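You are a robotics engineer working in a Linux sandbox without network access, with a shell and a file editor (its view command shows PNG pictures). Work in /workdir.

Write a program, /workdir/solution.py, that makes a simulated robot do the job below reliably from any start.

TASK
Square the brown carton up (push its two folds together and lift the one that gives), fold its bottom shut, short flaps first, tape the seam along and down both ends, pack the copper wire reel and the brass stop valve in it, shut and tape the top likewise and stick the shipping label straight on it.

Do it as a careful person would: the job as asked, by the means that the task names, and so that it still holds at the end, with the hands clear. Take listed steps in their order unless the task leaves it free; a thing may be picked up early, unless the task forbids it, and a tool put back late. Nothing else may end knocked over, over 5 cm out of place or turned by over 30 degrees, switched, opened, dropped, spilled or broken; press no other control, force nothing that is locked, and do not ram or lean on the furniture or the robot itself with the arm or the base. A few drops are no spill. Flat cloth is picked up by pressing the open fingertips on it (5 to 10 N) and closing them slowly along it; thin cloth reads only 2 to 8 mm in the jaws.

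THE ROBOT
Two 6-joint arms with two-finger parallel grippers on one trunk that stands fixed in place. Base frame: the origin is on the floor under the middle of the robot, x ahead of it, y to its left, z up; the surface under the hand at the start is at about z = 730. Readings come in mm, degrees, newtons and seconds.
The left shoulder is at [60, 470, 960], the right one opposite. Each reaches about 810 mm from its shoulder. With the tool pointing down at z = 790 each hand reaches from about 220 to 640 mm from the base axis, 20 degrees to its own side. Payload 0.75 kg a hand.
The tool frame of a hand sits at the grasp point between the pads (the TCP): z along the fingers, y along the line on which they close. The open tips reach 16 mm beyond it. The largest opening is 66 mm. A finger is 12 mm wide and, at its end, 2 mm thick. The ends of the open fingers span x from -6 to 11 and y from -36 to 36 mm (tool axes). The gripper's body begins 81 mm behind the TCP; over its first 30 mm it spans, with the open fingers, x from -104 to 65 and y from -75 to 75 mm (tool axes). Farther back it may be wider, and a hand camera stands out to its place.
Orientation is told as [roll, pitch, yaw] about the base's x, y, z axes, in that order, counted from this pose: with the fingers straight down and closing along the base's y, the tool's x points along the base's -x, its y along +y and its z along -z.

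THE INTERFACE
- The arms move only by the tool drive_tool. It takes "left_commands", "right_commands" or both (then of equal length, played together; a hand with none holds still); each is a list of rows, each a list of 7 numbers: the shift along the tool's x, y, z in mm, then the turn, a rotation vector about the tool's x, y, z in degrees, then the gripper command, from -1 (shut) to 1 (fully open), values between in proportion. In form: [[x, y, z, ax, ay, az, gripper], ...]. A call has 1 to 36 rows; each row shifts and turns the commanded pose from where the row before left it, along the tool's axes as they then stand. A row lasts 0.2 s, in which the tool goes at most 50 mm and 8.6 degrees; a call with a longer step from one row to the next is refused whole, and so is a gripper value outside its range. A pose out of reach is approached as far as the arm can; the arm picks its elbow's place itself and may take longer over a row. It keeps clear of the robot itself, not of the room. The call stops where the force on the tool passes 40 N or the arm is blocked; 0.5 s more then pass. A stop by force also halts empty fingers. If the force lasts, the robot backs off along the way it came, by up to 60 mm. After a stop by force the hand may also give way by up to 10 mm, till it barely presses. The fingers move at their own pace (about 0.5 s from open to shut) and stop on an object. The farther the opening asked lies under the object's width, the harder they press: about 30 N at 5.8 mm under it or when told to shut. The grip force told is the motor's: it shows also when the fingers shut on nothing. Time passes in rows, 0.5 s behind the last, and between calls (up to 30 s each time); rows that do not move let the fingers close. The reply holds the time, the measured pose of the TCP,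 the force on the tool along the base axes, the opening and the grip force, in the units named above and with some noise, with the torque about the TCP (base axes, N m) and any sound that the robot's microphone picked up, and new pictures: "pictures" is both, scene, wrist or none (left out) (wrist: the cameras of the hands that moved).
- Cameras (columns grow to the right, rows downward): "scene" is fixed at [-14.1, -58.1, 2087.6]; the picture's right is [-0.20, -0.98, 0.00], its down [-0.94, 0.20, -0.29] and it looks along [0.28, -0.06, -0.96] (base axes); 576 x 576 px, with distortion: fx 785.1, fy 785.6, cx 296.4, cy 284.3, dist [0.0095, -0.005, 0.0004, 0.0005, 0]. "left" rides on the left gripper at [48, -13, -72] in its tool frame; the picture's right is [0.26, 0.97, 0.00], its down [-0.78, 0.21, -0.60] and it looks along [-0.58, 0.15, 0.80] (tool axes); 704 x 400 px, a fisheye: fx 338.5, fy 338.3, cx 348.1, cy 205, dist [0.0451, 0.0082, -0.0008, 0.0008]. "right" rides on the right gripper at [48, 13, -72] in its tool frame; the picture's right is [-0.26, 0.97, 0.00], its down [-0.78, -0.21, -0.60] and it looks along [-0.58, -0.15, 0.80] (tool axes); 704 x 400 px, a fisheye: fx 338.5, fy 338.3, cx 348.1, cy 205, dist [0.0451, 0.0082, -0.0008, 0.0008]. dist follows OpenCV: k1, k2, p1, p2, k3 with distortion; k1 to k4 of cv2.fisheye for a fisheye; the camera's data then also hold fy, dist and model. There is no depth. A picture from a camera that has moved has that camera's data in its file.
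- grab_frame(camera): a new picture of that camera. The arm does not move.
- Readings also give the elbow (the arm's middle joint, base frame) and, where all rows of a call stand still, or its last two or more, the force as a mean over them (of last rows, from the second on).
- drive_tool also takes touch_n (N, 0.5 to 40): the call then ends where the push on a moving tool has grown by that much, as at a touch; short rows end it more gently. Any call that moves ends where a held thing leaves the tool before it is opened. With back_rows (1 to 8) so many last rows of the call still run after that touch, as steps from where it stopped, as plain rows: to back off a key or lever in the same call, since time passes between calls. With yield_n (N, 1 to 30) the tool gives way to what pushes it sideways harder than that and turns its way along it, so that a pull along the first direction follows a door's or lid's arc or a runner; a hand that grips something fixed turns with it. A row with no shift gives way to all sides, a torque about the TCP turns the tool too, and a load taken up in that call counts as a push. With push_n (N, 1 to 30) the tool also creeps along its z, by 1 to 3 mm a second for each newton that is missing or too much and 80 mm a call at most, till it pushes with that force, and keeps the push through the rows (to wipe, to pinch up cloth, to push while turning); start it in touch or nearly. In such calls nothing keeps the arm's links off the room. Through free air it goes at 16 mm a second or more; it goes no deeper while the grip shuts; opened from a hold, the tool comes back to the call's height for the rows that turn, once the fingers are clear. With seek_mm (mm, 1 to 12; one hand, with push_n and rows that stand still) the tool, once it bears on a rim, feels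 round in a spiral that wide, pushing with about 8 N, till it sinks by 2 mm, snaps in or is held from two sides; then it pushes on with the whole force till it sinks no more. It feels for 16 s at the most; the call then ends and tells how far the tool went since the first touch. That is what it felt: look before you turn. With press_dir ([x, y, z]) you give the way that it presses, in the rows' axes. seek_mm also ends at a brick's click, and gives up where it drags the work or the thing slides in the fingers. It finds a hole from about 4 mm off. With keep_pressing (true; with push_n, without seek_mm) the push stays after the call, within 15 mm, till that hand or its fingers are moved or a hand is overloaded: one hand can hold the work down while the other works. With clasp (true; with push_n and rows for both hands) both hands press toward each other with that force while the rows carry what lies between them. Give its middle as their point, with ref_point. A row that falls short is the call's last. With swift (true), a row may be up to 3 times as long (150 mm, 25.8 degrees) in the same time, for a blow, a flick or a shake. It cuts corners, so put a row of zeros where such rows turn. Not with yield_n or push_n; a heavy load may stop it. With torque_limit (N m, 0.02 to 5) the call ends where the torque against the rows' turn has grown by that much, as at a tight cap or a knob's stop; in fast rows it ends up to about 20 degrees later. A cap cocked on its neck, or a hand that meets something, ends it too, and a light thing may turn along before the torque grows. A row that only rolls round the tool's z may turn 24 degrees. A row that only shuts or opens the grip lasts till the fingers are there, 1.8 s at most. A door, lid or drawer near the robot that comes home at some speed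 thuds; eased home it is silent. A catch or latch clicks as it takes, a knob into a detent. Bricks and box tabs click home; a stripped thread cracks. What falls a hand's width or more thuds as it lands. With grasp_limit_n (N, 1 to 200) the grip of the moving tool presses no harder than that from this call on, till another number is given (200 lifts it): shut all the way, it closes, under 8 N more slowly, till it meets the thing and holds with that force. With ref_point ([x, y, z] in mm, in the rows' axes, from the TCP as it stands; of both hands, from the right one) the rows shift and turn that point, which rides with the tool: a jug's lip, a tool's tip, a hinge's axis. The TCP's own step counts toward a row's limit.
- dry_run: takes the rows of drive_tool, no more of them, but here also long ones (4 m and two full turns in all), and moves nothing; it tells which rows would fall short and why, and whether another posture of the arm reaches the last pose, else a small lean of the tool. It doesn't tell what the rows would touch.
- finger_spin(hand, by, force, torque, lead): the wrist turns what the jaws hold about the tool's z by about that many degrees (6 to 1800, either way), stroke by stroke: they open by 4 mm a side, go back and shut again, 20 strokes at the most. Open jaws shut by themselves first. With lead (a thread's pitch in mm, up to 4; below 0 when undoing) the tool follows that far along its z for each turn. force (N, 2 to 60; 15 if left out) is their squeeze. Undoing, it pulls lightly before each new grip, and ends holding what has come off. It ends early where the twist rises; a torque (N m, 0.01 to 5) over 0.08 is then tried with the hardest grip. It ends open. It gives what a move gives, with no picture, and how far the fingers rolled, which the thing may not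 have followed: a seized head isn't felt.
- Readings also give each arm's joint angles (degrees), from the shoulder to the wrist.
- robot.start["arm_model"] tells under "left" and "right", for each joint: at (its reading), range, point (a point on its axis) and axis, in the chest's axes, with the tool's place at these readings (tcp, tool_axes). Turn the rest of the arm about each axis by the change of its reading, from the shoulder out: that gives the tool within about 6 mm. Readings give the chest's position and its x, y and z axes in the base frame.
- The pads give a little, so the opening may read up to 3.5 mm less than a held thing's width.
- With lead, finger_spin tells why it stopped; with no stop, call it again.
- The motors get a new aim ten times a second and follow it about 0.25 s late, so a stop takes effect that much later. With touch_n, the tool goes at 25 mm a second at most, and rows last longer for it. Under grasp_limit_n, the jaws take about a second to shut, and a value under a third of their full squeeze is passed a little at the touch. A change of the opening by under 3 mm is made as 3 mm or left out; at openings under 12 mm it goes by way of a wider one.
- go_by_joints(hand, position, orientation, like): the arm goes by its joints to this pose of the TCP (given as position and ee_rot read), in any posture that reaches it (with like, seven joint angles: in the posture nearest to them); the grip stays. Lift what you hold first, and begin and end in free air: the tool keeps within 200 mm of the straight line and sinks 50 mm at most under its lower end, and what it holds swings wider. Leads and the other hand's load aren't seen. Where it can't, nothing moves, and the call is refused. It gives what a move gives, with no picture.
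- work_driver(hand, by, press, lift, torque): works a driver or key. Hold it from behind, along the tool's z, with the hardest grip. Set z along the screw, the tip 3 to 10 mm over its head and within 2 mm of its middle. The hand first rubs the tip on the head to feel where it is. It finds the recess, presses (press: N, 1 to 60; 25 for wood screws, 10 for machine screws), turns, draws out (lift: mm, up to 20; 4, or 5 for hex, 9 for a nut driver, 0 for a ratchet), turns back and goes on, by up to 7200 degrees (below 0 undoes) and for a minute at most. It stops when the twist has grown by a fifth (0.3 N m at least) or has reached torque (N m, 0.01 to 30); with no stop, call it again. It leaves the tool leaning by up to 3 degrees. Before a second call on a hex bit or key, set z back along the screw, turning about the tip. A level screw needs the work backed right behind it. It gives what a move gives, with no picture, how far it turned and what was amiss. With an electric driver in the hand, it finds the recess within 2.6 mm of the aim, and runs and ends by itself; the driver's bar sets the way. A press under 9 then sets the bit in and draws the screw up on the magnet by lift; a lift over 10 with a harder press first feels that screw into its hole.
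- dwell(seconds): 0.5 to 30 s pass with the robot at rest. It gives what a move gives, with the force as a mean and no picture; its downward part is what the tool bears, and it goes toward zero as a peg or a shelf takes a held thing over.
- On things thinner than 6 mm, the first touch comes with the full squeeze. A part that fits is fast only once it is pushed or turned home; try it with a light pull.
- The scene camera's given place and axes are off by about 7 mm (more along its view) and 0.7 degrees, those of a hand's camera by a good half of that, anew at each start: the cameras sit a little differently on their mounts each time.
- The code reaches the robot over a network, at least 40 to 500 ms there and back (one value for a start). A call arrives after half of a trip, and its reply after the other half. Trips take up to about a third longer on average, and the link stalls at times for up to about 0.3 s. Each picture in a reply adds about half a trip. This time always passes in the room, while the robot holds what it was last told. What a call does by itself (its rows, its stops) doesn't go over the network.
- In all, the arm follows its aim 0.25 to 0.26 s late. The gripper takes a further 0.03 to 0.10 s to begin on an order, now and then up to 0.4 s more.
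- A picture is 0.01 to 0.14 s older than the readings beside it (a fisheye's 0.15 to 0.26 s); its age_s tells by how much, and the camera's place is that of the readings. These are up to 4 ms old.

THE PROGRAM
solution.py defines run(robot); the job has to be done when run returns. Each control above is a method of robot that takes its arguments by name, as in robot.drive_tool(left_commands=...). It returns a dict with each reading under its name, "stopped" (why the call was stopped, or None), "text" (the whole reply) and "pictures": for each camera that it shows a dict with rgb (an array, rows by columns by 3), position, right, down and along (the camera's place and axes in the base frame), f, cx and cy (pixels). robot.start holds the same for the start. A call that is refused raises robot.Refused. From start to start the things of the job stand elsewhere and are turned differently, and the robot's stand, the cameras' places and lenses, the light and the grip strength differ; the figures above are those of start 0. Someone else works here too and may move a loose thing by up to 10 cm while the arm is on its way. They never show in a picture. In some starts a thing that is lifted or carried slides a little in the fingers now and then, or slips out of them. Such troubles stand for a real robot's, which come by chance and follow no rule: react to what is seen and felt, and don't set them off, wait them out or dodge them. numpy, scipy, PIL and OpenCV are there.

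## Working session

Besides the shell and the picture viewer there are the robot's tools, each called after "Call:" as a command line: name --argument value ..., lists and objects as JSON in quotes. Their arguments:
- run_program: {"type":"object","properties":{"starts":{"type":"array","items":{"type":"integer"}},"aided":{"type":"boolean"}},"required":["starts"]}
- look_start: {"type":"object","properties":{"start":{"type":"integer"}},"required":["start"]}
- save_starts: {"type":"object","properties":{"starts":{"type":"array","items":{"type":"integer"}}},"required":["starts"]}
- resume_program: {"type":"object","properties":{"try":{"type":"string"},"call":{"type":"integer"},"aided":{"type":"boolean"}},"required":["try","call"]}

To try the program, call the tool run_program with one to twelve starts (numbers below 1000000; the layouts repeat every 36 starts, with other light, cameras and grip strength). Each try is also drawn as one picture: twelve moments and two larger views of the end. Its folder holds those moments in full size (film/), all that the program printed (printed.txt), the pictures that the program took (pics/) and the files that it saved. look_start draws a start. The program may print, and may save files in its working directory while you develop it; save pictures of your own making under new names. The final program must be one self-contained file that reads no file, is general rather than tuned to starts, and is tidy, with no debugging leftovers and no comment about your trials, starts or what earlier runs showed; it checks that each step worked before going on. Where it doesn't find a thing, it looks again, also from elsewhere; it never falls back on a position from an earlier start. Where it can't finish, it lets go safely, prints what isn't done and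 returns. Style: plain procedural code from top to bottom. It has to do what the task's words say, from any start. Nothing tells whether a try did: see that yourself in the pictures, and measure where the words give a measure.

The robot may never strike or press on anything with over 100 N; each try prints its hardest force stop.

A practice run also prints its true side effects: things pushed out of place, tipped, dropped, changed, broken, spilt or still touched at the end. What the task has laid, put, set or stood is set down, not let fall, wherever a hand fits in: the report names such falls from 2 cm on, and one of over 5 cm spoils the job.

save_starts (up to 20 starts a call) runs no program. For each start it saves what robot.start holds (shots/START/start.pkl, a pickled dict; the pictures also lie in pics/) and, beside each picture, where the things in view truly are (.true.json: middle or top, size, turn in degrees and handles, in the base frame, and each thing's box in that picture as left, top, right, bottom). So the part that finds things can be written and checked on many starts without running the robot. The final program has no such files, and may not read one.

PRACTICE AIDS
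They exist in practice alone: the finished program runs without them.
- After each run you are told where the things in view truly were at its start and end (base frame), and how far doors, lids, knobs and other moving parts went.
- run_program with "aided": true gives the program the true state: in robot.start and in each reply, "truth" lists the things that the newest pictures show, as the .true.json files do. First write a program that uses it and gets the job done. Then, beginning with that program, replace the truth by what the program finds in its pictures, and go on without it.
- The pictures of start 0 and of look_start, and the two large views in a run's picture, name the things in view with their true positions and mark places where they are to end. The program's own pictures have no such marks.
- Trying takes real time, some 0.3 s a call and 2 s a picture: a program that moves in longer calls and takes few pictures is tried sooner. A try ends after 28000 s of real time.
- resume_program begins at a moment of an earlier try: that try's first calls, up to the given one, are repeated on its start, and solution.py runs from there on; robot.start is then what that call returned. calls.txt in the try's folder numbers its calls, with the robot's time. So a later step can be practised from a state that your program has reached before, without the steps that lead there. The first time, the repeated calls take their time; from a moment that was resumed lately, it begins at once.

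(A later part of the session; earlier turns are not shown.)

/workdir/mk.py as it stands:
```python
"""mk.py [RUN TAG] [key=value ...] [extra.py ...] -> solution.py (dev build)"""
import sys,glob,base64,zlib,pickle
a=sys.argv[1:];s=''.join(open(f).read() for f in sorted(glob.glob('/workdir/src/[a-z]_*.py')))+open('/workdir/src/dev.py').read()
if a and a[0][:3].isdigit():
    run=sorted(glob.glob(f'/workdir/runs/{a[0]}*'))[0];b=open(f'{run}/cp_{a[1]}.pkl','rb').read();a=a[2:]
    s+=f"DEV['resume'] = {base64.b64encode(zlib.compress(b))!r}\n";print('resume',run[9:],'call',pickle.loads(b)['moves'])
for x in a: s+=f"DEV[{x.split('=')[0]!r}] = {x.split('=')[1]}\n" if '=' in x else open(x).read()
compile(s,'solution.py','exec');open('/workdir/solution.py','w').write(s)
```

```bash
cd /workdir && cat src/f_job.py
```

```text
# ---------------------------------------------------------------- the job

def survey():
    ROOM["unknown"] = [solid((600, 0, TABLE + 60), (900, 3000, 120))]
    views = look_around()
    if not calibrate(views):
        views += look_around(8)
        if not calibrate(views):
            raise Trouble("the pictures do not tell where the hands truly are")
    for hand in HANDS:
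        anchor(hand)
    learn_colours(views)
    for name in SHAPES:
        find(name, views)
    gun = THINGS["gun"]
    ROOM["unknown"] = [solid(own(gun, [0, -400, 30]), (900, 600, 60), rot(Z, gun[3]))]


def slide(flat, goal):
    goal, ways = sliding_ways(flat, goal)
    for hand in ways:
        set_jaws(hand, 0, 0)
    if LEFT not in ways:
        travel(left=ASIDE)
    approach(**ways)
    if has_moved("flat carton", photograph(*HANDS, "scene")):
        return
    go(**{hand: way[1:3] for hand, way in ways.items()}, step=8, still=1)
    felt = {hand: (actual(hand)[2] - TABLE - 10) * Z for hand in ways}
    go(**{hand: [moved(pose, felt[hand]) for pose in way[3:-1]] for hand, way in ways.items()}, step=8)
    go(**{hand: way[-1] for hand, way in ways.items()})
    note("flat carton", goal)


def feel_table(flat):
    """Lowers the fingers beside the folds till they bear on the table, and corrects each arm's height by that."""
    def borne(hand):
        return STATE["reply"][hand + "_force"][2]

    go(*beside_folds(flat, 16, 20), step=15)
    go(*beside_folds(flat, 9, 20), step=3, still=1)
    free = {hand: borne(hand) for hand in HANDS}
    for height in range(6, -11, -2):
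        poses = {hand: pose for hand, pose in zip(HANDS, beside_folds(flat, height, 20)) if borne(hand) < free[hand] + 9}
        if not poses:
            break
        go(**poses, still=1)
    errors = STATE["errors"].copy()
    misses = [TABLE - actual(hand, [8, 0, 16])[2] for hand in HANDS]
    if np.abs(misses).max() > 8:
        raise Trouble("the fingers did not come down on the table")
    errors[[8, 26, 38]] += [*misses, np.mean(misses)]
    adopt(errors)


def span():
    return norm(actual(LEFT, FOLD_EDGE) - actual(RIGHT, FOLD_EDGE))


def make_room():
    for name in GOODS:
        if THINGS[name][1] < NEAREST_Y:
            pass_on(name)
    stand, goal = standing_place(work_place(UPSIDE_DOWN)), None
    STATE["stand"] = stand
    for _ in range(7):
        flat = find("flat carton", look_at(own(THINGS["flat carton"], 75 * X)))
        if min(squaring_margins(flat, stand, obstacles("table", "flat carton"))) > 10:
            return
        goal = squaring_place(flat, stand) if goal is None else goal
        if norm((goal - flat) * [1, 1, 0, 3]) < 8:
            return
        slide(flat, goal)
    raise Trouble("the carton would not slide to where there is room")


def push_level(start, end):
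    """Moves the right fingers from one pose to another bit by bit, making good what they stray."""
    miss = np.zeros(3)
    for p in np.linspace(start[0], end[0], 8)[[0, 0, *range(8)]]:
        go(right=(p + miss, end[1]), step=3)
        miss += 0.6 * (p + end[1] @ FOLD_EDGE - actual(RIGHT, FOLD_EDGE))


def square_up():
    """The left fingers rest on the table as a stop; the right ones push the carton against them and lift their fold."""
    flat, stand = THINGS["flat carton"], STATE["stand"]
    way = opening_way(flat, stand)
    for hand in HANDS:
        set_jaws(hand, 40, 0)
    approach(*unzip([beside_folds(flat, 70, 20)] + way))
    if has_moved("flat carton", photograph(*HANDS, "scene")):
        raise Trouble("the carton has been moved")
    feel_table(flat)
    met = shifted(flat, ((actual(LEFT, FOLD_EDGE) - flat[:3]) @ heading(flat[3]) + 110) * X)
    way[:4] = opening_way(met, stand)[:4]
    push_level(beside_folds(flat, 1.8, 20)[1], beside_folds(met, 3, -2)[1])
    go(pressed(way[0], 3)[0], (*aimed(RIGHT), way[0][1][2]), still=2, lead=False)
    if span() < 364:
        raise Trouble("a hand has slipped over its fold")
    go(*unzip([pressed(pair, force, 0) for pair, force in zip(way[1:4], (3, 2, 0))]), step=4, still=2, lead=False)
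    if abs(span() - 342) > 16:
        raise Trouble("the carton did not open")
    del ROOM["flat carton"]
    go(*unzip(way[4:]), step=10, turn=4, still=2)
    turning, lowering, leaving = standing_way(stand)
    go(*unzip(turning), step=12)
    call("dwell", seconds=8)
    if abs(span() - 160) > 15:
        raise Trouble("the carton has slipped from between the hands")
    go(*unzip(lowering), step=8, still=1)
    go(*unzip(leaving), step=8)
    note_carton(place=stand, waist=UPSIDE_DOWN, shear=10, flaps=np.zeros(4), lying=False, taped=False)
    look_at_carton()


def fold_end_flaps():
    for side in (1, 0):
        for tries_left in (3, 2, 1, 0):
            if CARTON["flaps"][side] > 79:
                break
            if not tries_left:
                raise Trouble("a short flap does not stay down")
            hinge, inward = side_of(CARTON["place"], CARTON["waist"], side, CARTON["shear"])
            way = choose([short_flap_way(hinge, inward, turn) for turn in (1 - 2 * (side == 0), 1 - 2 * side)],
                         lambda way: margins(RIGHT, way, 66, obstacles("table", "carton")), "to fold a short flap", 10)
            travel(ASIDE, entry(RIGHT, way))
            go(right=way[1:-2], step=6, turn=4, still=1)
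            set_jaws(RIGHT, 27)
            call("dwell", seconds=3.5)
            set_jaws(RIGHT, 66)
            go(right=way[-2:], step=12)
            CARTON["flaps"][side] = 87
            look_at_carton(side)


def carry(way):
    coming, lifting, carrying, leaving = way
    set_jaws(LEFT, 0, 0)
    set_jaws(RIGHT, 50, 0)
    approach(*unzip(sum(way, [])))
    go(*unzip(coming[1:]), step=10)
    go(*unzip(lifting), step=4)
    go(*unzip(carrying), step=15, turn=6)
    go(*unzip(leaving), step=5)


def shift_carton():
    """Brings the carton to where there is room to work on it, unless it is there."""
    waist = CARTON["waist"]
    for _ in range(3):
        if min(work_margins(CARTON["place"], waist)) > 14:
            return
        work = work_place(waist)
        if norm((CARTON["place"] - work) * [1, 1, 0, 3]) < 12:
            return
        carry(shifting_way(CARTON["place"], work, waist))
        note_carton(place=work)
        look_at_carton()
    raise Trouble("the carton does not stay where there is room")


def fold_side_flaps():
    """Both hands shut the long flaps; then the left one reaches over the seam and holds them both."""
    place, waist = CARTON["place"], CARTON["waist"]
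    ways = unzip(long_flaps_way(place, waist, CARTON["shear"], CARTON["flaps"][2:]))
    for hand in HANDS:
        set_jaws(hand, 0, 0)
    approach(*ways)
    go(*[way[1:-1] for way in ways], step=6, still=3)
    if max(actual(hand)[2] for hand in HANDS) > TABLE + waist + 66:
        raise Trouble("a long flap does not shut")
    go(left=holding_way(place, waist)["ahead"], step=6)
    go(right=ways[1][-1], step=12)
    note_carton(shear=0, flaps=np.full(4, 90.0))
    if not measure_carton(look_at(own(place, (waist + 50) * Z), hands=[RIGHT]) + photograph(LEFT)):
        raise Trouble("the carton is not shut")


def fold_flaps():
    fold_end_flaps()
    shift_carton()


def hover_over(name, hand, way_for):
    """Brings a hand to the second point of its way to a thing, once its camera finds the thing where the way leads."""
    for _ in range(4):
        approach(**{hand: way_for(THINGS[name])})
        if not has_moved(name, photograph(hand)):
            way = way_for(THINGS[name])
            approach(**{hand: way})
            go(**{hand: way[1]}, step=12, still=1)
            if not has_moved(name, photograph(hand)):
                return way
            go(**{hand: way[0]})
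    raise Trouble(f"the {name} is not where it was")


def take_gun():
    def way_for(gun):
        way = best_lifting_way(gun, GUN_GRIP)
        return [moved(way[0], 90 * Z), moved(way[0], 35 * Z)] + way

    set_jaws(RIGHT, 66, 0)
    way = hover_over("gun", RIGHT, way_for)
    set_jaws(RIGHT, 43, 0)
    go(right=[moved(way[2], 25 * Z), way[2]], step=6, still=1)
    set_jaws(RIGHT, 0, 4)
    if not 12 < opening(RIGHT) < 28:
        set_jaws(RIGHT, 43)
        raise Trouble("the gun's handle is not in the jaws")
    del ROOM["gun"]
    STATE.setdefault("gun's place", THINGS["gun"])
    STATE["grip"] = GUN_GRIP
    photograph(RIGHT)
    ARM[RIGHT].update(held="gun", load=(2, 8 * Z), carried=carried_gun(GUN_GRIP))
    go(right=way[3:-2], step=12, turn=4)
    ARM[RIGHT].update(load=(4.3, GUN_GRIP[0] + GUN_GRIP[1] @ [20, -8, 26]))
    go(right=way[-2:], step=15, turn=4)


def put_gun_back():
    way = best_lifting_way(STATE["gun's place"], STATE["grip"])[::-1]
    approach(right=way)
    go(right=[way[1], moved(way[2], 2 * Z)], step=12, turn=4)
    ARM[RIGHT].update(load=(2, 8 * Z))
    go(right=way[3:], step=12, turn=4)
    ARM[RIGHT].update(EMPTY)
    note("gun", STATE["gun's place"])
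    set_jaws(RIGHT, 43, 4)
    go(right=moved(way[-1], 90 * Z))


def press_on_wall(stage):
    """Rolls the hand farther and farther, till the roller presses hard enough; gives the strip's way with that roll."""
    def twist():
        return STATE["reply"]["right_ft_torque"] @ aimed(RIGHT)[1][:, 2]

    free, width, lever = twist(), opening(RIGHT), -(aimed(RIGHT)[1] @ ARM[RIGHT]["point"])[2] / 1000
    for pry in range(0, 28, 3):
        strip = strip_way(CARTON["place"], CARTON["waist"], STATE["grip"], pry)
        go(right=strip[stage], step=4, turn=3, still=2)
        if abs(twist() - free) > 4.8 * lever:
            break
        if opening(RIGHT) < width + (pry - 12) / 5:
            raise Trouble("the carton gives way to the roller")
    return strip


def lay_strip():
    grip = STATE["grip"]
    strip, holding = strip_way(CARTON["place"], CARTON["waist"], grip), holding_way(CARTON["place"], CARTON["waist"])
    ARM[RIGHT]["point"] = grip[0] + grip[1] @ ROLLER
    approach(right=whole(strip))
    photograph(*HANDS, "scene")
    go(left=(*aimed(LEFT), -13 * Z))
    go(right=strip["coming"][1:], step=10, still=2)
    strip = press_on_wall("starting")
    go(right=strip["rising"], step=4, turn=3)
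    go(left=(*aimed(LEFT), -6 * Z))
    STATE["sounds"] = ""
    go(right=strip["first"], step=4, turn=3)
    if "rip" not in STATE["sounds"]:
        raise Trouble("the tape does not pay out")
    CARTON["taped"] = True
    go(left=holding["yielding"], step=15)
    go(right=strip["second"], step=6, turn=3)
    go(left=holding["behind"], step=12)
    go(right=strip["rounding"], step=3.5, turn=3, still=2)
    strip = press_on_wall("bearing")
    go(right=strip["falling"], step=3.5, turn=3)
    STATE["sounds"] = ""
    for waypoint in strip["cutting"]:
        if "snap" not in STATE["sounds"]:
            go(right=waypoint, step=4, turn=3, still=1)
    go(right=strip["leaving"], step=8)
    go(left=holding["leaving"], step=20)


def tape_seam():
    """A strip that leaves a gap, or ends short, gets a second one over it."""
    for tail in (43, 29):
        fold_side_flaps()
        take_gun()
        lay_strip()
        put_gun_back()
        if tape_shown(look_at_carton() + look_at_ends(), tail):
            return
    raise Trouble("the tape is not all along the seam and down both ends")


def turn_over():
    goal = packing_place(CARTON["place"])
    if not CARTON["lying"]:
        carry(tipping_way(CARTON["place"], goal))
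        note_carton(place=shifted(goal, -6 * X), lying=True)
        look_at_carton()
    carry(righting_way(CARTON["place"], goal))
    note_carton(place=goal, waist=UPRIGHT, shear=0, flaps=np.zeros(4), lying=False, taped=False)
    look_at_carton()


def spread_flaps():
    ways = unzip(spread_way(CARTON["place"]))
    for hand in HANDS:
        set_jaws(hand, 0, 0)
    approach(*ways)
    go(*[way[1:-3] for way in ways], step=6, still=10)
    go(*[way[-3:] for way in ways], step=10)
    CARTON["flaps"][2:] = -30
    look_at_carton(2, 3)
    if CARTON["flaps"][2:].max() > -15:
        raise Trouble("a long flap does not stay open")


def pick(name, hand):
    """Lifts the reel or the valve by its top rim; gives the hand's lean."""
    grasp = []

    def way_for(place):
        grasp[:] = best_grasp(hand, place, LEANS[hand], obstacles("table", name))[0] or ()
        if not grasp:
            raise Trouble(f"the {hand} hand cannot get at the {name}")
        return grasp_way(place, *grasp)

    set_jaws(hand, 66, 0)
    way = hover_over(name, hand, way_for)
    go(**{hand: way[2]}, step=8, still=1)
    set_jaws(hand, 0, 4)
    if abs(opening(hand) - GOODS[name]) > 6:
        set_jaws(hand, 66)
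        raise Trouble(f"the {name} is not in the jaws")
    shift = lifting_shift(name, hand, way)
    del ROOM[name]
    STATE["way back"] = way
    ARM[hand].update(held=name, carried=[shell(-36, 36, -36, 36, 10, 48)], load=GOODS_LOAD)
    go(**{hand: [moved(pose, shift) for pose in way[1::-1]]}, step=12)
    return grasp[1]


def set_down(hand, way):
    approach(**{hand: way})
    go(**{hand: way[1:-1]}, step=15)
    go(**{hand: way[-1]}, step=4, still=2)
    ARM[hand].update(EMPTY)
    set_jaws(hand, min(opening(hand) + 16, 66), 4)
    go(**{hand: way[-2::-1]}, step=15)


def pass_on(name):
    """The left hand brings a thing to where the right one can take it, if there is such a place."""
    grasp = best_grasp(LEFT, THINGS[name], LEANS[LEFT], obstacles("table", name))[0]
    if grasp is None or relay_place(name, grasp[1]) is None:
        return
    travel(right=ASIDE)
    lean = pick(name, LEFT)
    foot = relay_place(name, lean)
    if foot is None:
        raise Trouble(f"there is no room to set the {name} down")
    set_down(LEFT, grasp_way(foot, *best_grasp(LEFT, foot, [lean], obstacles("table"))[0]))
    note(name, np.r_[foot[:3], THINGS[name][3]])


def pack():
    inside = look_inside()
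    for name in sorted(set(GOODS) - set(inside), key=lambda name: norm(THINGS[name][:3] - SHOULDER[RIGHT][0])):
        if name not in ROOM:
            find(name, look_around())
        if best_grasp(RIGHT, THINGS[name], LEANS[RIGHT], obstacles("table", name))[1] < 10:
            pass_on(name)
        travel(left=ASIDE)
        set_down(RIGHT, packing_way(name, inside, pick(name, RIGHT)))
        inside = look_inside()
        if name not in inside:
            raise Trouble(f"the {name} is not in the carton")
    look_at_carton()


def peel_label():
    shift_carton()
    set_jaws(LEFT, 66, 0)
    travel(right=ASIDE)
    way = hover_over("label", LEFT, peeling_way)
    set_jaws(LEFT, 26, 0)
    go(left=way[2:5], step=4, still=1)
    set_jaws(LEFT, 0, 4)
    go(left=way[5:], step=6)
    pinched = np.r_[actual(LEFT), THINGS["label"][3] + 90]
    for hands in [], [RIGHT]:
        found, score = search(look_at(own(pinched, 40 * X), hands=hands), HANGING_LABEL, pinched, (8, 8), 10)
        if score > 0.42:
            STATE["label's hold"] = (found - pinched)[:3] @ heading(pinched[3] + 90), found[3] - pinched[3]
            ARM[LEFT].update(held="label", carried=[shell(-36, 40, -40, 0, 16, 114)])
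            return
    raise Trouble("the label is not in the jaws")


def stick_label():
    laying, dabbing = label_way(CARTON["place"], *STATE["label's hold"]), dabbing_way(CARTON["place"])
    held = ARM[LEFT]["held"]
    if held:
        approach(left=laying)
        go(left=laying[1:-3], step=4)
        ARM[LEFT].update(EMPTY)
    set_jaws(RIGHT, 0, 0)
    approach(right=dabbing)
    go(right=dabbing[1:12], step=8)
    if held:
        set_jaws(LEFT, 10, 0)
        go(left=laying[-3], still=2)
        go(left=laying[-2:], step=5)
    go(right=dabbing[12:], step=8)
    views = look_at_carton()
    middle = shifted(CARTON["place"], [0, LABEL_Y, UPRIGHT + 52.5 - 75]) - [0, 0, 0, 90]
    place, score = search(views, (SHAPES["label"][0][:2], []), middle, (24, 24), 16)
    STATE["label"] = place - middle, score
    if score < 0.5 or abs(place[3] - middle[3]) > 5:
        raise Trouble("the label does not lie flat and straight on the top")


def erect():
    make_room()
    square_up()


# ---------------------------------------------------------------- when something goes wrong

def draw_back(hand):
    """Takes a hand away from what it may be touching."""
    p, axes = aimed(hand)
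    away = [30 * Z] * 2 if ARM[hand]["held"] else [25 * unit(Z - axes[:, 2]), 40 * Z]
    with suppress(Trouble):
        go(**{hand: [(p, axes), (p + away[0], axes), (p + sum(away), axes)]}, step=8)


def let_go():
    """Puts back what the hands hold, but for the label, and takes them out of the way."""
    for hand in HANDS:
        name = ARM[hand]["held"]
        if name in ("gun", *GOODS) and opening(hand) < 8:
            note(name, THINGS[name] if name == "gun" else np.r_[actual(hand)[:2], THINGS[name][2:]])
            ARM[hand].update(EMPTY)
        draw_back(hand)
    for hand in HANDS:
        name = ARM[hand]["held"]
        if name == "gun":
            put_gun_back()
        elif name in GOODS:
            set_down(hand, STATE["way back"])
            note(name, THINGS[name])
        if name != "label":
            set_jaws(hand, 66, 0)
    travel(ASIDE, ASIDE)


def take_stock():
    """Looks for everything anew."""
    if "carton" in ROOM:
        look_at_carton(*[side for side in range(4) if not CARTON["taped"] and (side > 1 or CARTON["flaps"][side] < 79)])
    views = look_around()
    for name in set(SHAPES) & set(ROOM):
        spot(name, views)


def accomplish(step):
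    """Tells whether a step has worked, in one of a few attempts."""
    for attempt in range(5):
        try:
            if attempt:
                let_go()
            if attempt and step is not survey:
                take_stock()
            step()
            return True
        except (Trouble, STATE["robot"].Refused) as trouble:
            print(f"Trouble: {trouble}.")
    with suppress(Trouble, STATE["robot"].Refused):
        let_go()
    return False


STEPS = [("find the things", survey), ("square the carton up", erect),
         ("fold the bottom's short flaps", fold_flaps), ("shut and tape the bottom", tape_seam), ("turn the carton over", turn_over),
         ("open the top wide", spread_flaps), ("pack the reel and the valve", pack), ("fold the top's short flaps", fold_flaps),
         ("shut and tape the top", tape_seam), ("take the label", peel_label), ("stick the label on", stick_label)]


def run(robot):
    wake(robot)
    for done, (_, step) in enumerate(STEPS):
        if not accomplish(step):
            print("Not done: " + "; ".join(words for words, _ in STEPS[done:]) + ".")
            return
    with suppress(Trouble):
        travel(ASIDE, ASIDE)
    print("The carton is packed, taped and labelled.")
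```

```bash
cd /workdir && cat src/dev.py && python3 mk.py
```

```text
# ================================================================ DEV
import sys, builtins, pickle, glob, os, time, traceback, base64, zlib
np.set_printoptions(precision=0, suppress=True, linewidth=200)
DEV = {'log': [], 'truth': {}, 'moves': 0, 'marks': [], 'cases': [], 'stop': None, 'resume': None}
def say(*a): print(*a, file=open('say.txt', 'a'))
_call = call
def _note(r, control):
    for t in r.get('truth') or []:
        o = DEV['truth'].get(t['name']); held = [ARM[h].get('held') for h in HANDS]
        if o and t['name'] in NAMES.values() and not any(NAMES.get(n) == t['name'] for n in held) and o.get('call') == DEV['moves'] - 1 and norm(np.subtract(t['centre'], o['centre'])) > 8:
            near = min(norm(np.array(STATE['reply'][h + '_position']) - t['centre']) for h in HANDS)
            if t['name'] != 'brown carton' or min(ARM[h]['jaws'] for h in HANDS) > 60: say(f"!! moved #{DEV['moves']} {t['name']} {o['centre']} {o['yaw']} -> {t['centre']} {t['yaw']} tilt {t['tilt']} hand {near:.0f}")
    for t in r.get('truth') or []: DEV['truth'][t['name'].replace('brown carton ', '')] = dict(t, call=DEV['moves'], t=r.get('time_s', STATE.get('reply', r).get('time_s')))
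    DEV['log'].append(dict({k: v for k, v in r.items() if k not in ('pictures', 'arm_model')}, control=control, arm={h: dict(ARM[h]) for h in HANDS}, errors=STATE.get('errors'),
                           carton=pickle.loads(pickle.dumps(CARTON)), pics={k: {a: b for a, b in v.items() if a != 'rgb'} for k, v in (r.get('pictures') or {}).items()}))
def call(control, **arguments):
    r = _call(control, **arguments)
    DEV['moves'] += 1
    _note(r, control)
    if r.get('stopped') or (r.get('heard') or '').replace('rip', '').strip(', ') or 'out of reach' in r.get('text', ''): say(f"   #{DEV['moves']} t{r['time_s']}", (r.get('stopped') or '')[:120], r.get('heard') or '', *[l for l in r['text'].split('\n') if 'out of reach' in l])
    return r
def twist(): return np.array(STATE['reply']['right_ft_torque']) @ forward(RIGHT, joints(RIGHT))[1][:, 2]
def T(n): return DEV['truth'][n]
def dump():
    pickle.dump({k: DEV[k] for k in ('log', 'marks', 'cases', 'truth')}, open('log.pkl', 'wb'))
def checkpoint(tag):
    s = {k: v for k, v in STATE.items() if k not in ('robot', 'reply')}
    pickle.dump(dict(STATE=s, ARM=ARM, ROOM=ROOM, THINGS=THINGS, CARTON=CARTON, truth=DEV['truth'], moves=DEV['moves'], tag=tag), open(f'cp_{tag}.pkl', 'wb'))
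    say(f"== {tag} call {DEV['moves']} t{STATE['reply']['time_s']}")
def restore(robot, blob):
    d = pickle.loads(zlib.decompress(base64.b64decode(blob)))
    STATE.update(d['STATE'], robot=robot, reply=robot.start)
    for k, v in (('ARM', ARM), ('ROOM', ROOM), ('THINGS', THINGS), ('CARTON', CARTON)): v.clear(); v.update(d[k])
    DEV.update(truth=d['truth'], moves=d['moves'])
    if CARTON: CARTON.setdefault('taped', False)
    return d['tag']
NAMES = {'flat carton': 'brown carton', 'gun': 'red tape gun', 'reel': 'copper wire reel', 'valve': 'brass stop valve', 'label': 'shipping label'}
def true_carton(tr=None, state=None):
    tr = tr or DEV['truth']; state = state or CARTON
    f, b = np.array(tr['brown carton']['centre']), np.array(tr['back wall']['centre']); O = (f + b) / 2
    end = 'bottom' if state['waist'] == UPSIDE_DOWN else 'top'
    if state['lying']: return dict(place=np.r_[O[:2], TABLE, wrap(azimuth(f - b) - 90, 180)], shear=0, flaps=np.full(4, 90.), z=O[2])
    yaw = wrap(tr['brown carton']['yaw'], 180); flaps = np.zeros(4)
    for n in ('left', 'right', 'front', 'back'):
        t = tr.get(f'{n} {end} flap')
        if t is None: continue
        d = (t['pivot'] - O) @ rot(Z, yaw); flaps[int(d[0] < 0) if n in ('left', 'right') else 2 + int(d[1] < 0)] = t['now']
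    return dict(place=np.r_[O[:2], TABLE, yaw], shear=wrap(azimuth(f - b) - yaw - 90, 180), flaps=flaps, z=O[2])
def brief(c): return f"{c['place'][[0, 1]].round(1).tolist()} yaw {c['place'][3]:.1f} sh {c['shear']:.0f} fl {np.array(c['flaps'])}" + (f" z{c['z'] - TABLE:.0f}" if 'z' in c else '')
_measure = globals().get('measure_carton')
def measure_carton(views, sides=()):
    ok = _measure(views, sides); o = f"   seen {ok} {brief(CARTON)} sc {STATE.get('score', 0):.2f}"
    if DEV['truth']:
        t = true_carton(); o += f" err {(CARTON['place'] - t['place'])[[0, 1, 3]].round(1).tolist()} true sh {t['shear']:.0f} {t['flaps']} z{t['z'] - TABLE:.0f}"
    say(o); return ok
_spot = spot
def spot(name, views):
    ok = _spot(name, views); t = DEV['truth'].get(NAMES[name])
    say(f"   spot {name} {ok and THINGS[name][[0, 1, 3]]}", f"err {np.r_[THINGS[name][:2] - t['centre'][:2], wrap(THINGS[name][3] - t['yaw'], 180)].round(1).tolist()}" if ok and t else '', f"sc {STATE.get('score', 0):.2f}")
    return ok
_search = search
def search(*a, **k):
    r = _search(*a, **k); STATE['score'] = r[1]; return r
_roomiest = roomiest
def roomiest(*a):
    r = _roomiest(*a); STATE['margin'] = r[1]; return r
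def traced(name, after=lambda r, *a: ''):
    f = globals()[name]
    def g(*a, **k):
        r = f(*a, **k); say(f"   {name} #{DEV['moves']}", after(r, *a)); return r
    globals()[name] = g
traced('work_place', lambda r, *a: f"{r[[0, 1, 3]]} m{STATE['margin']:.0f}")
traced('squaring_place', lambda r, *a: f"{r[[0, 1, 3]]} m{STATE['margin']:.0f}")
traced('standing_place', lambda r, *a: f"{r[[0, 1, 3]]} m{STATE['margin']:.0f}")
traced('packing_place', lambda r, *a: f"{r[[0, 1, 3]]} m{STATE['margin']:.0f}")
traced('relay_place', lambda r, *a: f"{r if r is None else r[[0, 1, 3]]} m{STATE['margin']:.0f}")
traced('tape_shown', lambda r, *a: (100 * STATE['contrast']))
traced('stick_label', lambda r, *a: f"{STATE['label'][0].round(1).tolist()} sc {STATE['label'][1]:.2f} true {T('shipping label')['centre']} {T('shipping label')['yaw']}" if DEV['truth'] else STATE['label'])
STEPS[-1] = (STEPS[-1][0], stick_label)
traced('peel_label', lambda r, *a: f"{np.round(STATE[chr(108) + 'abel' + chr(39) + 's hold'], 1).tolist()} sc {STATE['score']:.2f}")
STEPS[-2] = (STEPS[-2][0], peel_label)
traced('span', lambda r: f"{r:.1f}")
traced('feel_table', lambda r, *a: STATE['errors'][[8, 26]].round(1).tolist())
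for _n in ('slide', 'take_gun', 'lay_strip', 'put_gun_back', 'pick', 'set_down', 'carry'): traced(_n, lambda r, *a: f"w {opening(LEFT)} {opening(RIGHT)}")
traced('look_inside', lambda r, *a: f"{ {k: ((v - CARTON['place'])[:3] @ rot(Z, CARTON['place'][3]))[:2].round().tolist() + [round(v[3])] for k, v in r.items()} } {[round(STATE.get('score ' + n, 0), 2) for n in ('reel', 'valve')]} true {[(T(NAMES[n])['centre'], T(NAMES[n])['tilt']) for n in ('reel', 'valve')] if DEV['truth'] else ''}")
_let_go = let_go
traced('press_on_wall', lambda r, *a: f"T{twist():.2f} w{opening(RIGHT)} {STATE['sounds']}")
def print(*a, **k):
    if k: return builtins.print(*a, **k)
    e = sys.exc_info()[1]
    if e is None: return
    say('!!', str(e)[:110], [(f.name, f.lineno) for f in traceback.extract_tb(e.__traceback__) if f.name not in ('g', 'play', 'call')][1:])
    DEV['troubles'] = DEV.get('troubles', 0) + 1
    checkpoint(f"t{DEV['troubles']}"); dump()
    if DEV['troubles'] > DEV.get('most', 3): raise KeyboardInterrupt
def run(robot):
    _note(robot.start, 'start')
    first = restore(robot, DEV['resume']) if DEV['resume'] else (wake(robot), 0)[1]
    try:
        if 'exp' in globals(): exp(first); raise KeyboardInterrupt
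        if isinstance(first, str): first = STATE['step']; _let_go(); take_stock()
        for k, (words, step) in enumerate(STEPS):
            if k < first: continue
            STATE['step'] = k; checkpoint(k)
            if k == DEV['stop']: break
            if not accomplish(step): say('FAIL', words); break
        else: travel(ASIDE, ASIDE); checkpoint(len(STEPS))
    except BaseException as e: say('ERR', repr(e), [(f.name, f.lineno) for f in traceback.extract_tb(e.__traceback__)][1:]); checkpoint('err')
    finally: dump()
```

Call:
run_program --starts '[2,7,8,10,11,12,13,15,16,17,18,19]' --aided true

```text
start 2: the program ran to its end; ended at 1194 s after 417 calls; force stops 0; side effects: none; picture: runs/101_start2/film.png
truly, at the start (base frame, mm): brown carton middle [473.0, -80.0, 732.0], turned -76.0 degrees; copper wire reel middle [370.0, 153.0, 749.0], turned -125.0 degrees; brown carton inside top [430.0, -91.0, 808.0], turned -76.0 degrees; brass stop valve middle [316.0, 252.0, 750.0], turned 173.0 degrees; shipping label middle [505.0, 211.0, 805.0], turned -87.0 degrees; brown carton front bottom flap middle [387.0, -101.0, 732.0], turned to 0.0 degrees (shut 90.0, open 0.0); brown carton left bottom flap middle [383.0, -66.0, 738.0], turned to 0.0 degrees (shut 90.0, open 0.0); brown carton back bottom flap middle [423.0, -247.0, 741.0], turned to 0.0 degrees (shut 90.0, open 0.0); brown carton left wall middle [465.0, -46.0, 738.0], turned to 2.0 degrees (shut 90.0, open 0.0); brown carton back wall middle [509.0, -226.0, 741.0], turned to 178.0 degrees (shut 90.0, open 0.0); label feeder middle [531.0, 213.0, 767.0], turned -87.0 degrees; terminal cover middle [481.0, 336.0, 751.0], turned -90.0 degrees; terminal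 block middle [357.0, 333.0, 748.0], turned -90.0 degrees; brown carton left top flap middle [548.0, -26.0, 738.0], turned to 0.0 degrees (shut 90.0, open 0.0); brown carton front top flap middle [560.0, -59.0, 732.0], turned to 0.0 degrees (shut 90.0, open 0.0); shaft cap middle [419.0, 375.0, 746.0], turned -90.0 degrees
truly, at the end (base frame, mm): brown carton middle [396.0, -71.0, 782.0], turned 7.0 degrees; shipping label middle [403.0, -117.0, 835.0], turned -81.0 degrees; red tape gun middle [430.0, -462.0, 759.0], turned 12.0 degrees; thumb nut middle [419.0, 430.0, 747.0], turned 90.0 degrees; ball bearing middle [419.0, 485.0, 745.0], turned -90.0 degrees; thumb nut middle [357.0, 430.0, 747.0], turned 90.0 degrees; ball bearing middle [357.0, 485.0, 745.0], turned -90.0 degrees; thumb nut middle [481.0, 430.0, 747.0], turned 90.0 degrees; shaft sleeve middle [481.0, 485.0, 745.0], turned -90.0 degrees; shaft cap middle [419.0, 375.0, 746.0], turned -90.0 degrees; motor parts board middle [450.0, 402.0, 735.0], turned -90.0 degrees; capacitor middle [543.0, 375.0, 766.0], turned -90.0 degrees; terminal block middle [357.0, 333.0, 748.0], turned -90.0 degrees; terminal cover middle [481.0, 336.0, 751.0], turned -90.0 degrees; thumb nut middle [543.0, 430.0, 747.0], turned 90.0 degrees; brown carton back top flap middle [407.0, -185.0, 833.0], turned to 90.0 degrees (shut 90.0, open 0.0)
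truly, parts that move: brown carton front bottom flap turns from 90 (shut) to 0 (open) degrees: 0 at the start, -1.5 to 90.5 on the way, 90 at the end; brown carton left bottom flap turns from 90 (shut) to 0 (open) degrees: 0 at the start, 0 to 148.9 on the way, 89.7 at the end; brown carton back bottom flap turns from 90 (shut) to 0 (open) degrees: 0 at the start, 0 to 90.7 on the way, 90 at the end; brown carton left wall turns from 90 (shut) to 0 (open) degrees: 2 at the start, 2 to 135 on the way, 91 at the end; brown carton back wall turns from 90 (shut) to 0 (open) degrees: 178 at the start, 45 to 178 on the way, 89 at the end; brown carton left top flap turns from 90 (shut) to 0 (open) degrees: 0 at the start, 0 to 145.8 on the way, 90 at the end; brown carton front top flap turns from 90 (shut) to 0 (open) degrees: 0 at the start, -50.6 to 90.6 on the way, 90.3 at the end; brown carton back top flap turns from 90 (shut) to 0 (open) degrees: 0 at the start, -55.9 to 90.9 on the way, 90 at the end

start 7: the program ran to its end; ended at 1249 s after 456 calls; force stops 0; side effects: none; picture: runs/101_start7/film.png
truly, at the start (base frame, mm): brown carton middle [386.0, -125.0, 732.0], turned -81.0 degrees; copper wire reel middle [379.0, 207.0, 749.0], turned -118.0 degrees; brown carton inside top [342.0, -133.0, 808.0], turned -81.0 degrees; brass stop valve middle [290.0, 126.0, 750.0], turned 115.0 degrees; shipping label middle [532.0, 183.0, 805.0], turned -94.0 degrees; brown carton left bottom flap middle [296.0, -105.0, 738.0], turned to 0.0 degrees (shut 90.0, open 0.0); brown carton front bottom flap middle [298.0, -140.0, 732.0], turned to 0.0 degrees (shut 90.0, open 0.0); brown carton left wall middle [380.0, -91.0, 738.0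], turned to 2.0 degrees (shut 90.0, open 0.0); brown carton back bottom flap middle [323.0, -288.0, 741.0], turned to 0.0 degrees (shut 90.0, open 0.0); brown carton back wall middle [411.0, -273.0, 741.0], turned to 178.0 degrees (shut 90.0, open 0.0); terminal block middle [357.0, 333.0, 748.0], turned -90.0 degrees; brown carton left top flap middle [464.0, -77.0, 738.0], turned to 0.0 degrees (shut 90.0, open 0.0); brown carton front top flap middle [474.0, -111.0, 732.0], turned to 0.0 degrees (shut 90.0, open 0.0); brown carton back top flap middle [498.0, -259.0, 741.0], turned to 0.0 degrees (shut 90.0, open 0.0); label feeder middle [558.0, 181.0, 767.0], turned -94.0 degrees; terminal cover middle [481.0, 336.0, 751.0], turned -90.0 degrees
truly, at the end (base frame, mm): brown carton middle [390.0, -75.0, 782.0], turned 6.0 degrees; shipping label middle [401.0, -127.0, 835.0], turned -86.0 degrees; thumb nut middle [419.0, 430.0, 747.0], turned 90.0 degrees; ball bearing middle [419.0, 485.0, 745.0], turned -90.0 degrees; thumb nut middle [357.0, 430.0, 747.0], turned 90.0 degrees; ball bearing middle [357.0, 485.0, 745.0], turned -90.0 degrees; thumb nut middle [481.0, 430.0, 747.0], turned 90.0 degrees; shaft sleeve middle [481.0, 485.0, 745.0], turned -90.0 degrees; shaft cap middle [419.0, 375.0, 746.0], turned -90.0 degrees; red tape gun middle [504.0, -478.0, 759.0], turned 12.0 degrees; capacitor middle [543.0, 375.0, 766.0], turned -90.0 degrees; motor parts board middle [450.0, 402.0, 735.0], turned -90.0 degrees; terminal cover middle [481.0, 336.0, 751.0], turned -90.0 degrees; thumb nut middle [543.0, 430.0, 747.0], turned 90.0 degrees; terminal block middle [357.0, 333.0, 748.0], turned -90.0 degrees; dust collar middle [543.0, 485.0, 744.0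], turned -90.0 degrees
truly, parts that move: brown carton left bottom flap turns from 90 (shut) to 0 (open) degrees: 0 at the start, 0 to 150 on the way, 89.7 at the end; brown carton front bottom flap turns from 90 (shut) to 0 (open) degrees: 0 at the start, -1.5 to 90.6 on the way, 90 at the end; brown carton left wall turns from 90 (shut) to 0 (open) degrees: 2 at the start, 2 to 135 on the way, 90.7 at the end; brown carton back bottom flap turns from 90 (shut) to 0 (open) degrees: 0 at the start, 0 to 90.9 on the way, 90 at the end; brown carton back wall turns from 90 (shut) to 0 (open) degrees: 178 at the start, 45 to 178 on the way, 89.3 at the end; brown carton left top flap turns from 90 (shut) to 0 (open) degrees: 0 at the start, 0 to 146.9 on the way, 91.4 at the end; brown carton front top flap turns from 90 (shut) to 0 (open) degrees: 0 at the start, -51 to 90.7 on the way, 90.4 at the end; brown carton back top flap turns from 90 (shut) to 0 (open) degrees: 0 at the start, -52.6 to 91.1 on the way, 90.2 at the end

start 8: the program ran to its end; ended at 1186 s after 459 calls; force stops 0; side effects: none; picture: runs/101_start8/film.png
truly, at the start (base frame, mm): brown carton middle [493.0, -123.0, 732.0], turned -104.0 degrees; copper wire reel middle [417.0, 96.0, 749.0], turned -7.0 degrees; brown carton inside top [450.0, -112.0, 808.0], turned -104.0 degrees; brass stop valve middle [327.0, 80.0, 750.0], turned -10.0 degrees; shipping label middle [544.0, 120.0, 805.0], turned -95.0 degrees; brown carton back bottom flap middle [370.0, -246.0, 741.0], turned to 0.0 degrees (shut 90.0, open 0.0); brown carton front bottom flap middle [407.0, -101.0, 732.0], turned to 0.0 degrees (shut 90.0, open 0.0); terminal block middle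 [407.0, 283.0, 748.0], turned -90.0 degrees; brown carton left bottom flap middle [419.0, -68.0, 738.0], turned to 0.0 degrees (shut 90.0, open 0.0); brown carton back wall middle [456.0, -268.0, 741.0], turned to 178.0 degrees (shut 90.0, open 0.0); brown carton left wall middle [501.0, -89.0, 738.0], turned to 2.0 degrees (shut 90.0, open 0.0); label feeder middle [570.0, 118.0, 767.0], turned -95.0 degrees; shaft cap middle [469.0, 325.0, 746.0], turned -90.0 degrees; terminal cover middle [531.0, 286.0, 751.0], turned -90.0 degrees; thumb nut middle [407.0, 380.0, 747.0], turned 90.0 degrees; thumb nut middle [469.0, 380.0, 747.0], turned 90.0 degrees
truly, at the end (base frame, mm): brown carton middle [420.0, -41.0, 782.0], turned 2.0 degrees; shipping label middle [425.0, -85.0, 835.0], turned -89.0 degrees; ball bearing middle [407.0, 435.0, 745.0], turned -90.0 degrees; ball bearing middle [469.0, 435.0, 745.0], turned -90.0 degrees; thumb nut middle [407.0, 380.0, 747.0], turned 90.0 degrees; thumb nut middle [469.0, 380.0, 747.0], turned 90.0 degrees; shaft sleeve middle [531.0, 435.0, 745.0], turned -90.0 degrees; red tape gun middle [530.0, -478.0, 759.0], turned -5.0 degrees; thumb nut middle [531.0, 380.0, 747.0], turned 90.0 degrees; shaft cap middle [469.0, 325.0, 746.0], turned -90.0 degrees; motor foot middle [510.0, 595.0, 786.0], turned -90.0 degrees; motor parts board middle [500.0, 352.0, 735.0], turned -90.0 degrees; terminal block middle [407.0, 283.0, 748.0], turned -90.0 degrees; dust collar middle [593.0, 435.0, 744.0], turned -90.0 degrees; thumb nut middle [593.0, 380.0, 747.0], turned 90.0 degrees; capacitor middle [593.0, 325.0, 766.0], turned -90.0 degrees
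truly, parts that move: brown carton back bottom flap turns from 90 (shut) to 0 (open) degrees: 0 at the start, 0 to 91 on the way, 90 at the end; brown carton front bottom flap turns from 90 (shut) to 0 (open) degrees: 0 at the start, -1.5 to 91 on the way, 90 at the end; brown carton left bottom flap turns from 90 (shut) to 0 (open) degrees: 0 at the start, 0 to 150.3 on the way, 89.7 at the end; brown carton back wall turns from 90 (shut) to 0 (open) degrees: 178 at the start, 45 to 178 on the way, 90.1 at the end; brown carton left wall turns from 90 (shut) to 0 (open) degrees: 2 at the start, 2 to 135 on the way, 90 at the end; brown carton back top flap turns from 90 (shut) to 0 (open) degrees: 0 at the start, -56.5 to 91.3 on the way, 90.3 at the end; brown carton front top flap turns from 90 (shut) to 0 (open) degrees: 0 at the start, -49.4 to 91 on the way, 90.5 at the end; brown carton left top flap turns from 90 (shut) to 0 (open) degrees: 0 at the start, 0 to 147.9 on the way, 92.6 at the end

start 10: the program ran to its end; ended at 990 s after 395 calls; force stops 0; side effects: brass stop valve was let fall 3 cm into its place; picture: runs/101_start10/film.png
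truly, at the start (base frame, mm): brown carton middle [357.0, -122.0, 732.0], turned -93.0 degrees; copper wire reel middle [317.0, 79.0, 749.0], turned -108.0 degrees; brown carton inside top [312.0, -119.0, 808.0], turned -93.0 degrees; brass stop valve middle [340.0, 173.0, 750.0], turned 158.0 degrees; shipping label middle [506.0, 201.0, 805.0], turned -108.0 degrees; brown carton left wall middle [359.0, -87.0, 738.0], turned to 2.0 degrees (shut 90.0, open 0.0); brown carton left bottom flap middle [274.0, -82.0, 738.0], turned to 0.0 degrees (shut 90.0, open 0.0); brown carton front bottom flap middle [268.0, -117.0, 732.0], turned to 0.0 degrees (shut 90.0, open 0.0); brown carton left top flap middle [444.0, -91.0, 738.0], turned to 0.0 degrees (shut 90.0, open 0.0); brown carton front top flap middle [446.0, -127.0, 732.0], turned to 0.0 degrees (shut 90.0, open 0.0); brown carton back wall middle [349.0, -272.0, 741.0], turned to 178.0 degrees (shut 90.0, open 0.0); brown carton back bottom flap middle [260.0, -267.0, 741.0], turned to 0.0 degrees (shut 90.0, open 0.0); brown carton back top flap middle [438.0, -276.0, 741.0], turned to 0.0 degrees (shut 90.0, open 0.0); label feeder middle [531.0, 193.0, 767.0], turned -108.0 degrees; terminal block middle [357.0, 333.0, 748.0], turned -90.0 degrees; terminal cover middle [481.0, 336.0, 751.0], turned -90.0 degrees
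truly, at the end (base frame, mm): brown carton middle [393.0, -59.0, 782.0], turned 6.0 degrees; copper wire reel middle [384.0, -175.0, 755.0], turned 89.0 degrees; brown carton inside top [401.0, -135.0, 738.0], turned 6.0 degrees; brass stop valve middle [258.0, 83.0, 747.0], turned -121.0 degrees; shipping label middle [506.0, 201.0, 805.0], turned -108.0 degrees; brown carton front top flap middle [391.0, -43.0, 867.0], turned to -26.0 degrees (shut 90.0, open 0.0); brown carton left top flap middle [288.0, -148.0, 867.0], turned to 0.0 degrees (shut 90.0, open 0.0); brown carton left wall middle [288.0, -148.0, 782.0], turned to 91.4 degrees (shut 90.0, open 0.0); brown carton front bottom flap middle [397.0, -97.0, 732.0], turned to 90.3 degrees (shut 90.0, open 0.0); brown carton left bottom flap middle [326.0, -145.0, 736.0], turned to 90.0 degrees (shut 90.0, open 0.0); terminal block middle [357.0, 333.0, 748.0], turned -90.0 degrees; brown carton back bottom flap middle [402.0, -174.0, 732.0], turned to 90.2 degrees (shut 90.0, open 0.0); label feeder middle [531.0, 193.0, 767.0], turned -108.0 degrees; brown carton right bottom flap middle [473.0, -127.0, 736.0], turned to 90.0 degrees (shut 90.0, open 0.0); brown carton right top flap middle [510.0, -124.0, 867.0], turned to 0.6 degrees (shut 90.0, open 0.0); brown carton right wall middle [511.0, -124.0, 782.0], turned to 91.4 degrees (shut 90.0, open 0.0)
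truly, parts that move: brown carton left wall turns from 90 (shut) to 0 (open) degrees: 2 at the start, 2 to 135 on the way, 91.4 at the end; brown carton left bottom flap turns from 90 (shut) to 0 (open) degrees: 0 at the start, 0 to 150.4 on the way, 90 at the end; brown carton front bottom flap turns from 90 (shut) to 0 (open) degrees: 0 at the start, -1.5 to 90.5 on the way, 90.3 at the end; brown carton left top flap turns from 90 (shut) to 0 (open) degrees: 0 at the start, 0 to 0 on the way, 0 at the end; brown carton front top flap turns from 90 (shut) to 0 (open) degrees: 0 at the start, -51.5 to 1.3 on the way, -26 at the end; brown carton back wall turns from 90 (shut) to 0 (open) degrees: 178 at the start, 45 to 178 on the way, 88.6 at the end; brown carton back bottom flap turns from 90 (shut) to 0 (open) degrees: 0 at the start, 0 to 90.7 on the way, 90.2 at the end; brown carton back top flap turns from 90 (shut) to 0 (open) degrees: 0 at the start, -55 to 6.6 on the way, -27.8 at the end

start 11: the program ran to its end; ended at 1315 s after 512 calls; force stops 0; side effects: none; picture: runs/101_start11/film.png
truly, at the start (base frame, mm): brown carton middle [420.0, -80.0, 732.0], turned -90.0 degrees; copper wire reel middle [292.0, 78.0, 749.0], turned 86.0 degrees; brown carton inside top [375.0, -80.0, 808.0], turned -90.0 degrees; brass stop valve middle [477.0, 59.0, 750.0], turned -177.0 degrees; shipping label middle [515.0, 155.0, 805.0], turned -90.0 degrees; label feeder middle [541.0, 155.0, 767.0], turned -90.0 degrees; terminal block middle [357.0, 333.0, 748.0], turned -90.0 degrees; terminal cover middle [481.0, 336.0, 751.0], turned -90.0 degrees; brown carton left wall middle [420.0, -45.0, 738.0], turned to 2.0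 degrees (shut 90.0, open 0.0); brown carton left bottom flap middle [335.0, -45.0, 738.0], turned to 0.0 degrees (shut 90.0, open 0.0); shaft cap middle [419.0, 375.0, 746.0], turned -90.0 degrees; speed knob middle [543.0, 320.0, 748.0], turned -90.0 degrees; brown carton back bottom flap middle [331.0, -230.0, 741.0], turned to 0.0 degrees (shut 90.0, open 0.0); brown carton front bottom flap middle [331.0, -80.0, 732.0], turned to 0.0 degrees (shut 90.0, open 0.0); brown carton left top flap middle [505.0, -45.0, 738.0], turned to 0.0 degrees (shut 90.0, open 0.0); capacitor middle [543.0, 375.0, 766.0], turned -90.0 degrees
truly, at the end (base frame, mm): brown carton middle [415.0, -38.0, 782.0], turned -1.0 degrees; shipping label middle [418.0, -87.0, 835.0], turned -90.0 degrees; red tape gun middle [451.0, -456.0, 759.0], turned 5.0 degrees; thumb nut middle [481.0, 430.0, 747.0], turned 90.0 degrees; shaft cap middle [419.0, 375.0, 746.0], turned -90.0 degrees; motor parts board middle [450.0, 402.0, 735.0], turned -90.0 degrees; capacitor middle [543.0, 375.0, 766.0], turned -90.0 degrees; terminal block middle [357.0, 333.0, 748.0], turned -90.0 degrees; terminal cover middle [481.0, 336.0, 751.0], turned -90.0 degrees; thumb nut middle [543.0, 430.0, 747.0], turned 90.0 degrees; speed knob middle [543.0, 320.0, 748.0], turned -90.0 degrees; backing plate middle [345.0, -681.0, 749.0], turned -90.0 degrees; brake drum middle [530.0, -675.0, 756.0], turned -90.0 degrees; brown carton back top flap middle [413.0, -154.0, 833.0], turned to 90.1 degrees (shut 90.0, open 0.0); brown carton back wall middle [413.0, -192.0, 782.0], turned to 89.9 degrees (shut 90.0, open 0.0)
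truly, parts that move: brown carton left wall turns from 90 (shut) to 0 (open) degrees: 2 at the start, 2 to 135 on the way, 90.1 at the end; brown carton left bottom flap turns from 90 (shut) to 0 (open) degrees: 0 at the start, 0 to 150.2 on the way, 89.8 at the end; brown carton back bottom flap turns from 90 (shut) to 0 (open) degrees: 0 at the start, 0 to 91 on the way, 90 at the end; brown carton front bottom flap turns from 90 (shut) to 0 (open) degrees: 0 at the start, -1.5 to 90.8 on the way, 90.1 at the end; brown carton left top flap turns from 90 (shut) to 0 (open) degrees: 0 at the start, 0 to 144.5 on the way, 90 at the end; brown carton back wall turns from 90 (shut) to 0 (open) degrees: 178 at the start, 45 to 178 on the way, 89.9 at the end; brown carton back top flap turns from 90 (shut) to 0 (open) degrees: 0 at the start, -56.6 to 91.1 on the way, 90.1 at the end; brown carton front top flap turns from 90 (shut) to 0 (open) degrees: 0 at the start, -50.7 to 91 on the way, 90.3 at the end

start 12: the program ran to its end; ended at 448 s after 157 calls; force stops 4, the hardest at 40 N; side effects: carton gun is still touched; picture: runs/101_start12/film.png
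truly, at the start (base frame, mm): brown carton middle [352.0, -12.0, 732.0], turned -73.0 degrees; copper wire reel middle [316.0, 343.0, 749.0], turned -80.0 degrees; brown carton inside top [310.0, -25.0, 808.0], turned -73.0 degrees; brass stop valve middle [311.0, 241.0, 750.0], turned -148.0 degrees; shipping label middle [479.0, 286.0, 805.0], turned -121.0 degrees; brown carton front bottom flap middle [267.0, -38.0, 732.0], turned to 0.0 degrees (shut 90.0, open 0.0); brown carton left bottom flap middle [261.0, -3.0, 738.0], turned to 0.0 degrees (shut 90.0, open 0.0); brown carton left wall middle [342.0, 22.0, 738.0], turned to 2.0 degrees (shut 90.0, open 0.0); brown carton back bottom flap middle [310.0, -181.0, 741.0], turned to 0.0 degrees (shut 90.0, open 0.0); brown carton back wall middle [396.0, -156.0, 741.0], turned to 178.0 degrees (shut 90.0, open 0.0); brown carton left top flap middle [424.0, 46.0, 738.0], turned to 0.0 degrees (shut 90.0, open 0.0); brown carton front top flap middle [437.0, 13.0, 732.0], turned to 0.0 degrees (shut 90.0, open 0.0); brown carton back top flap middle [481.0, -130.0, 741.0], turned to 0.0 degrees (shut 90.0, open 0.0); label feeder middle [501.0, 272.0, 767.0], turned -121.0 degrees; terminal block middle [357.0, 433.0, 748.0], turned -90.0 degrees; red tape gun middle [437.0, -321.0, 759.0], turned -3.0 degrees
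truly, at the end (base frame, mm): brown carton middle [401.0, 43.0, 856.0], turned -177.0 degrees; copper wire reel middle [316.0, 343.0, 749.0], turned -80.0 degrees; brown carton inside top [405.0, -34.0, 901.0], turned -177.0 degrees; brass stop valve middle [311.0, 241.0, 750.0], turned -148.0 degrees; shipping label middle [479.0, 286.0, 805.0], turned -121.0 degrees; red tape gun middle [584.0, -36.0, 1011.0], turned -89.0 degrees; brown carton left bottom flap middle [478.0, -30.0, 904.0], turned to 88.4 degrees (shut 90.0, open 0.0); brown carton front bottom flap middle [402.0, 13.0, 931.0], turned to 52.1 degrees (shut 90.0, open 0.0); brown carton left wall middle [516.0, -29.0, 856.0], turned to 89.5 degrees (shut 90.0, open 0.0); brown carton back bottom flap middle [406.0, -80.0, 930.0], turned to 53.2 degrees (shut 90.0, open 0.0); brown carton right bottom flap middle [330.0, -38.0, 905.0], turned to 87.5 degrees (shut 90.0, open 0.0); brown carton back wall middle [407.0, -111.0, 856.0], turned to 90.5 degrees (shut 90.0, open 0.0); brown carton right wall middle [292.0, -40.0, 856.0], turned to 89.5 degrees (shut 90.0, open 0.0); brown carton left top flap middle [516.0, -29.0, 772.0], turned to 0.0 degrees (shut 90.0, open 0.0); carton leaflet middle [787.0, -24.0, 863.0], turned -102.0 degrees; brown carton back top flap middle [407.0, -110.0, 768.0], turned to 1.2 degrees (shut 90.0, open 0.0)
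truly, parts that move: brown carton front bottom flap turns from 90 (shut) to 0 (open) degrees: 0 at the start, -1.5 to 90.6 on the way, 52.1 at the end; brown carton left bottom flap turns from 90 (shut) to 0 (open) degrees: 0 at the start, 0 to 150.4 on the way, 88.4 at the end; brown carton left wall turns from 90 (shut) to 0 (open) degrees: 2 at the start, 2 to 135 on the way, 89.5 at the end; brown carton back bottom flap turns from 90 (shut) to 0 (open) degrees: 0 at the start, 0 to 90.8 on the way, 53.2 at the end; brown carton back wall turns from 90 (shut) to 0 (open) degrees: 178 at the start, 45 to 178 on the way, 90.5 at the end; brown carton left top flap turns from 90 (shut) to 0 (open) degrees: 0 at the start, 0 to 0 on the way, 0 at the end; brown carton front top flap turns from 90 (shut) to 0 (open) degrees: 0 at the start, -3 to 0.9 on the way, -3 at the end; brown carton back top flap turns from 90 (shut) to 0 (open) degrees: 0 at the start, 0 to 5 on the way, 1.2 at the end

start 13: the program ran to its end; ended at 1021 s after 368 calls; force stops 0; side effects: none; picture: runs/101_start13/film.png
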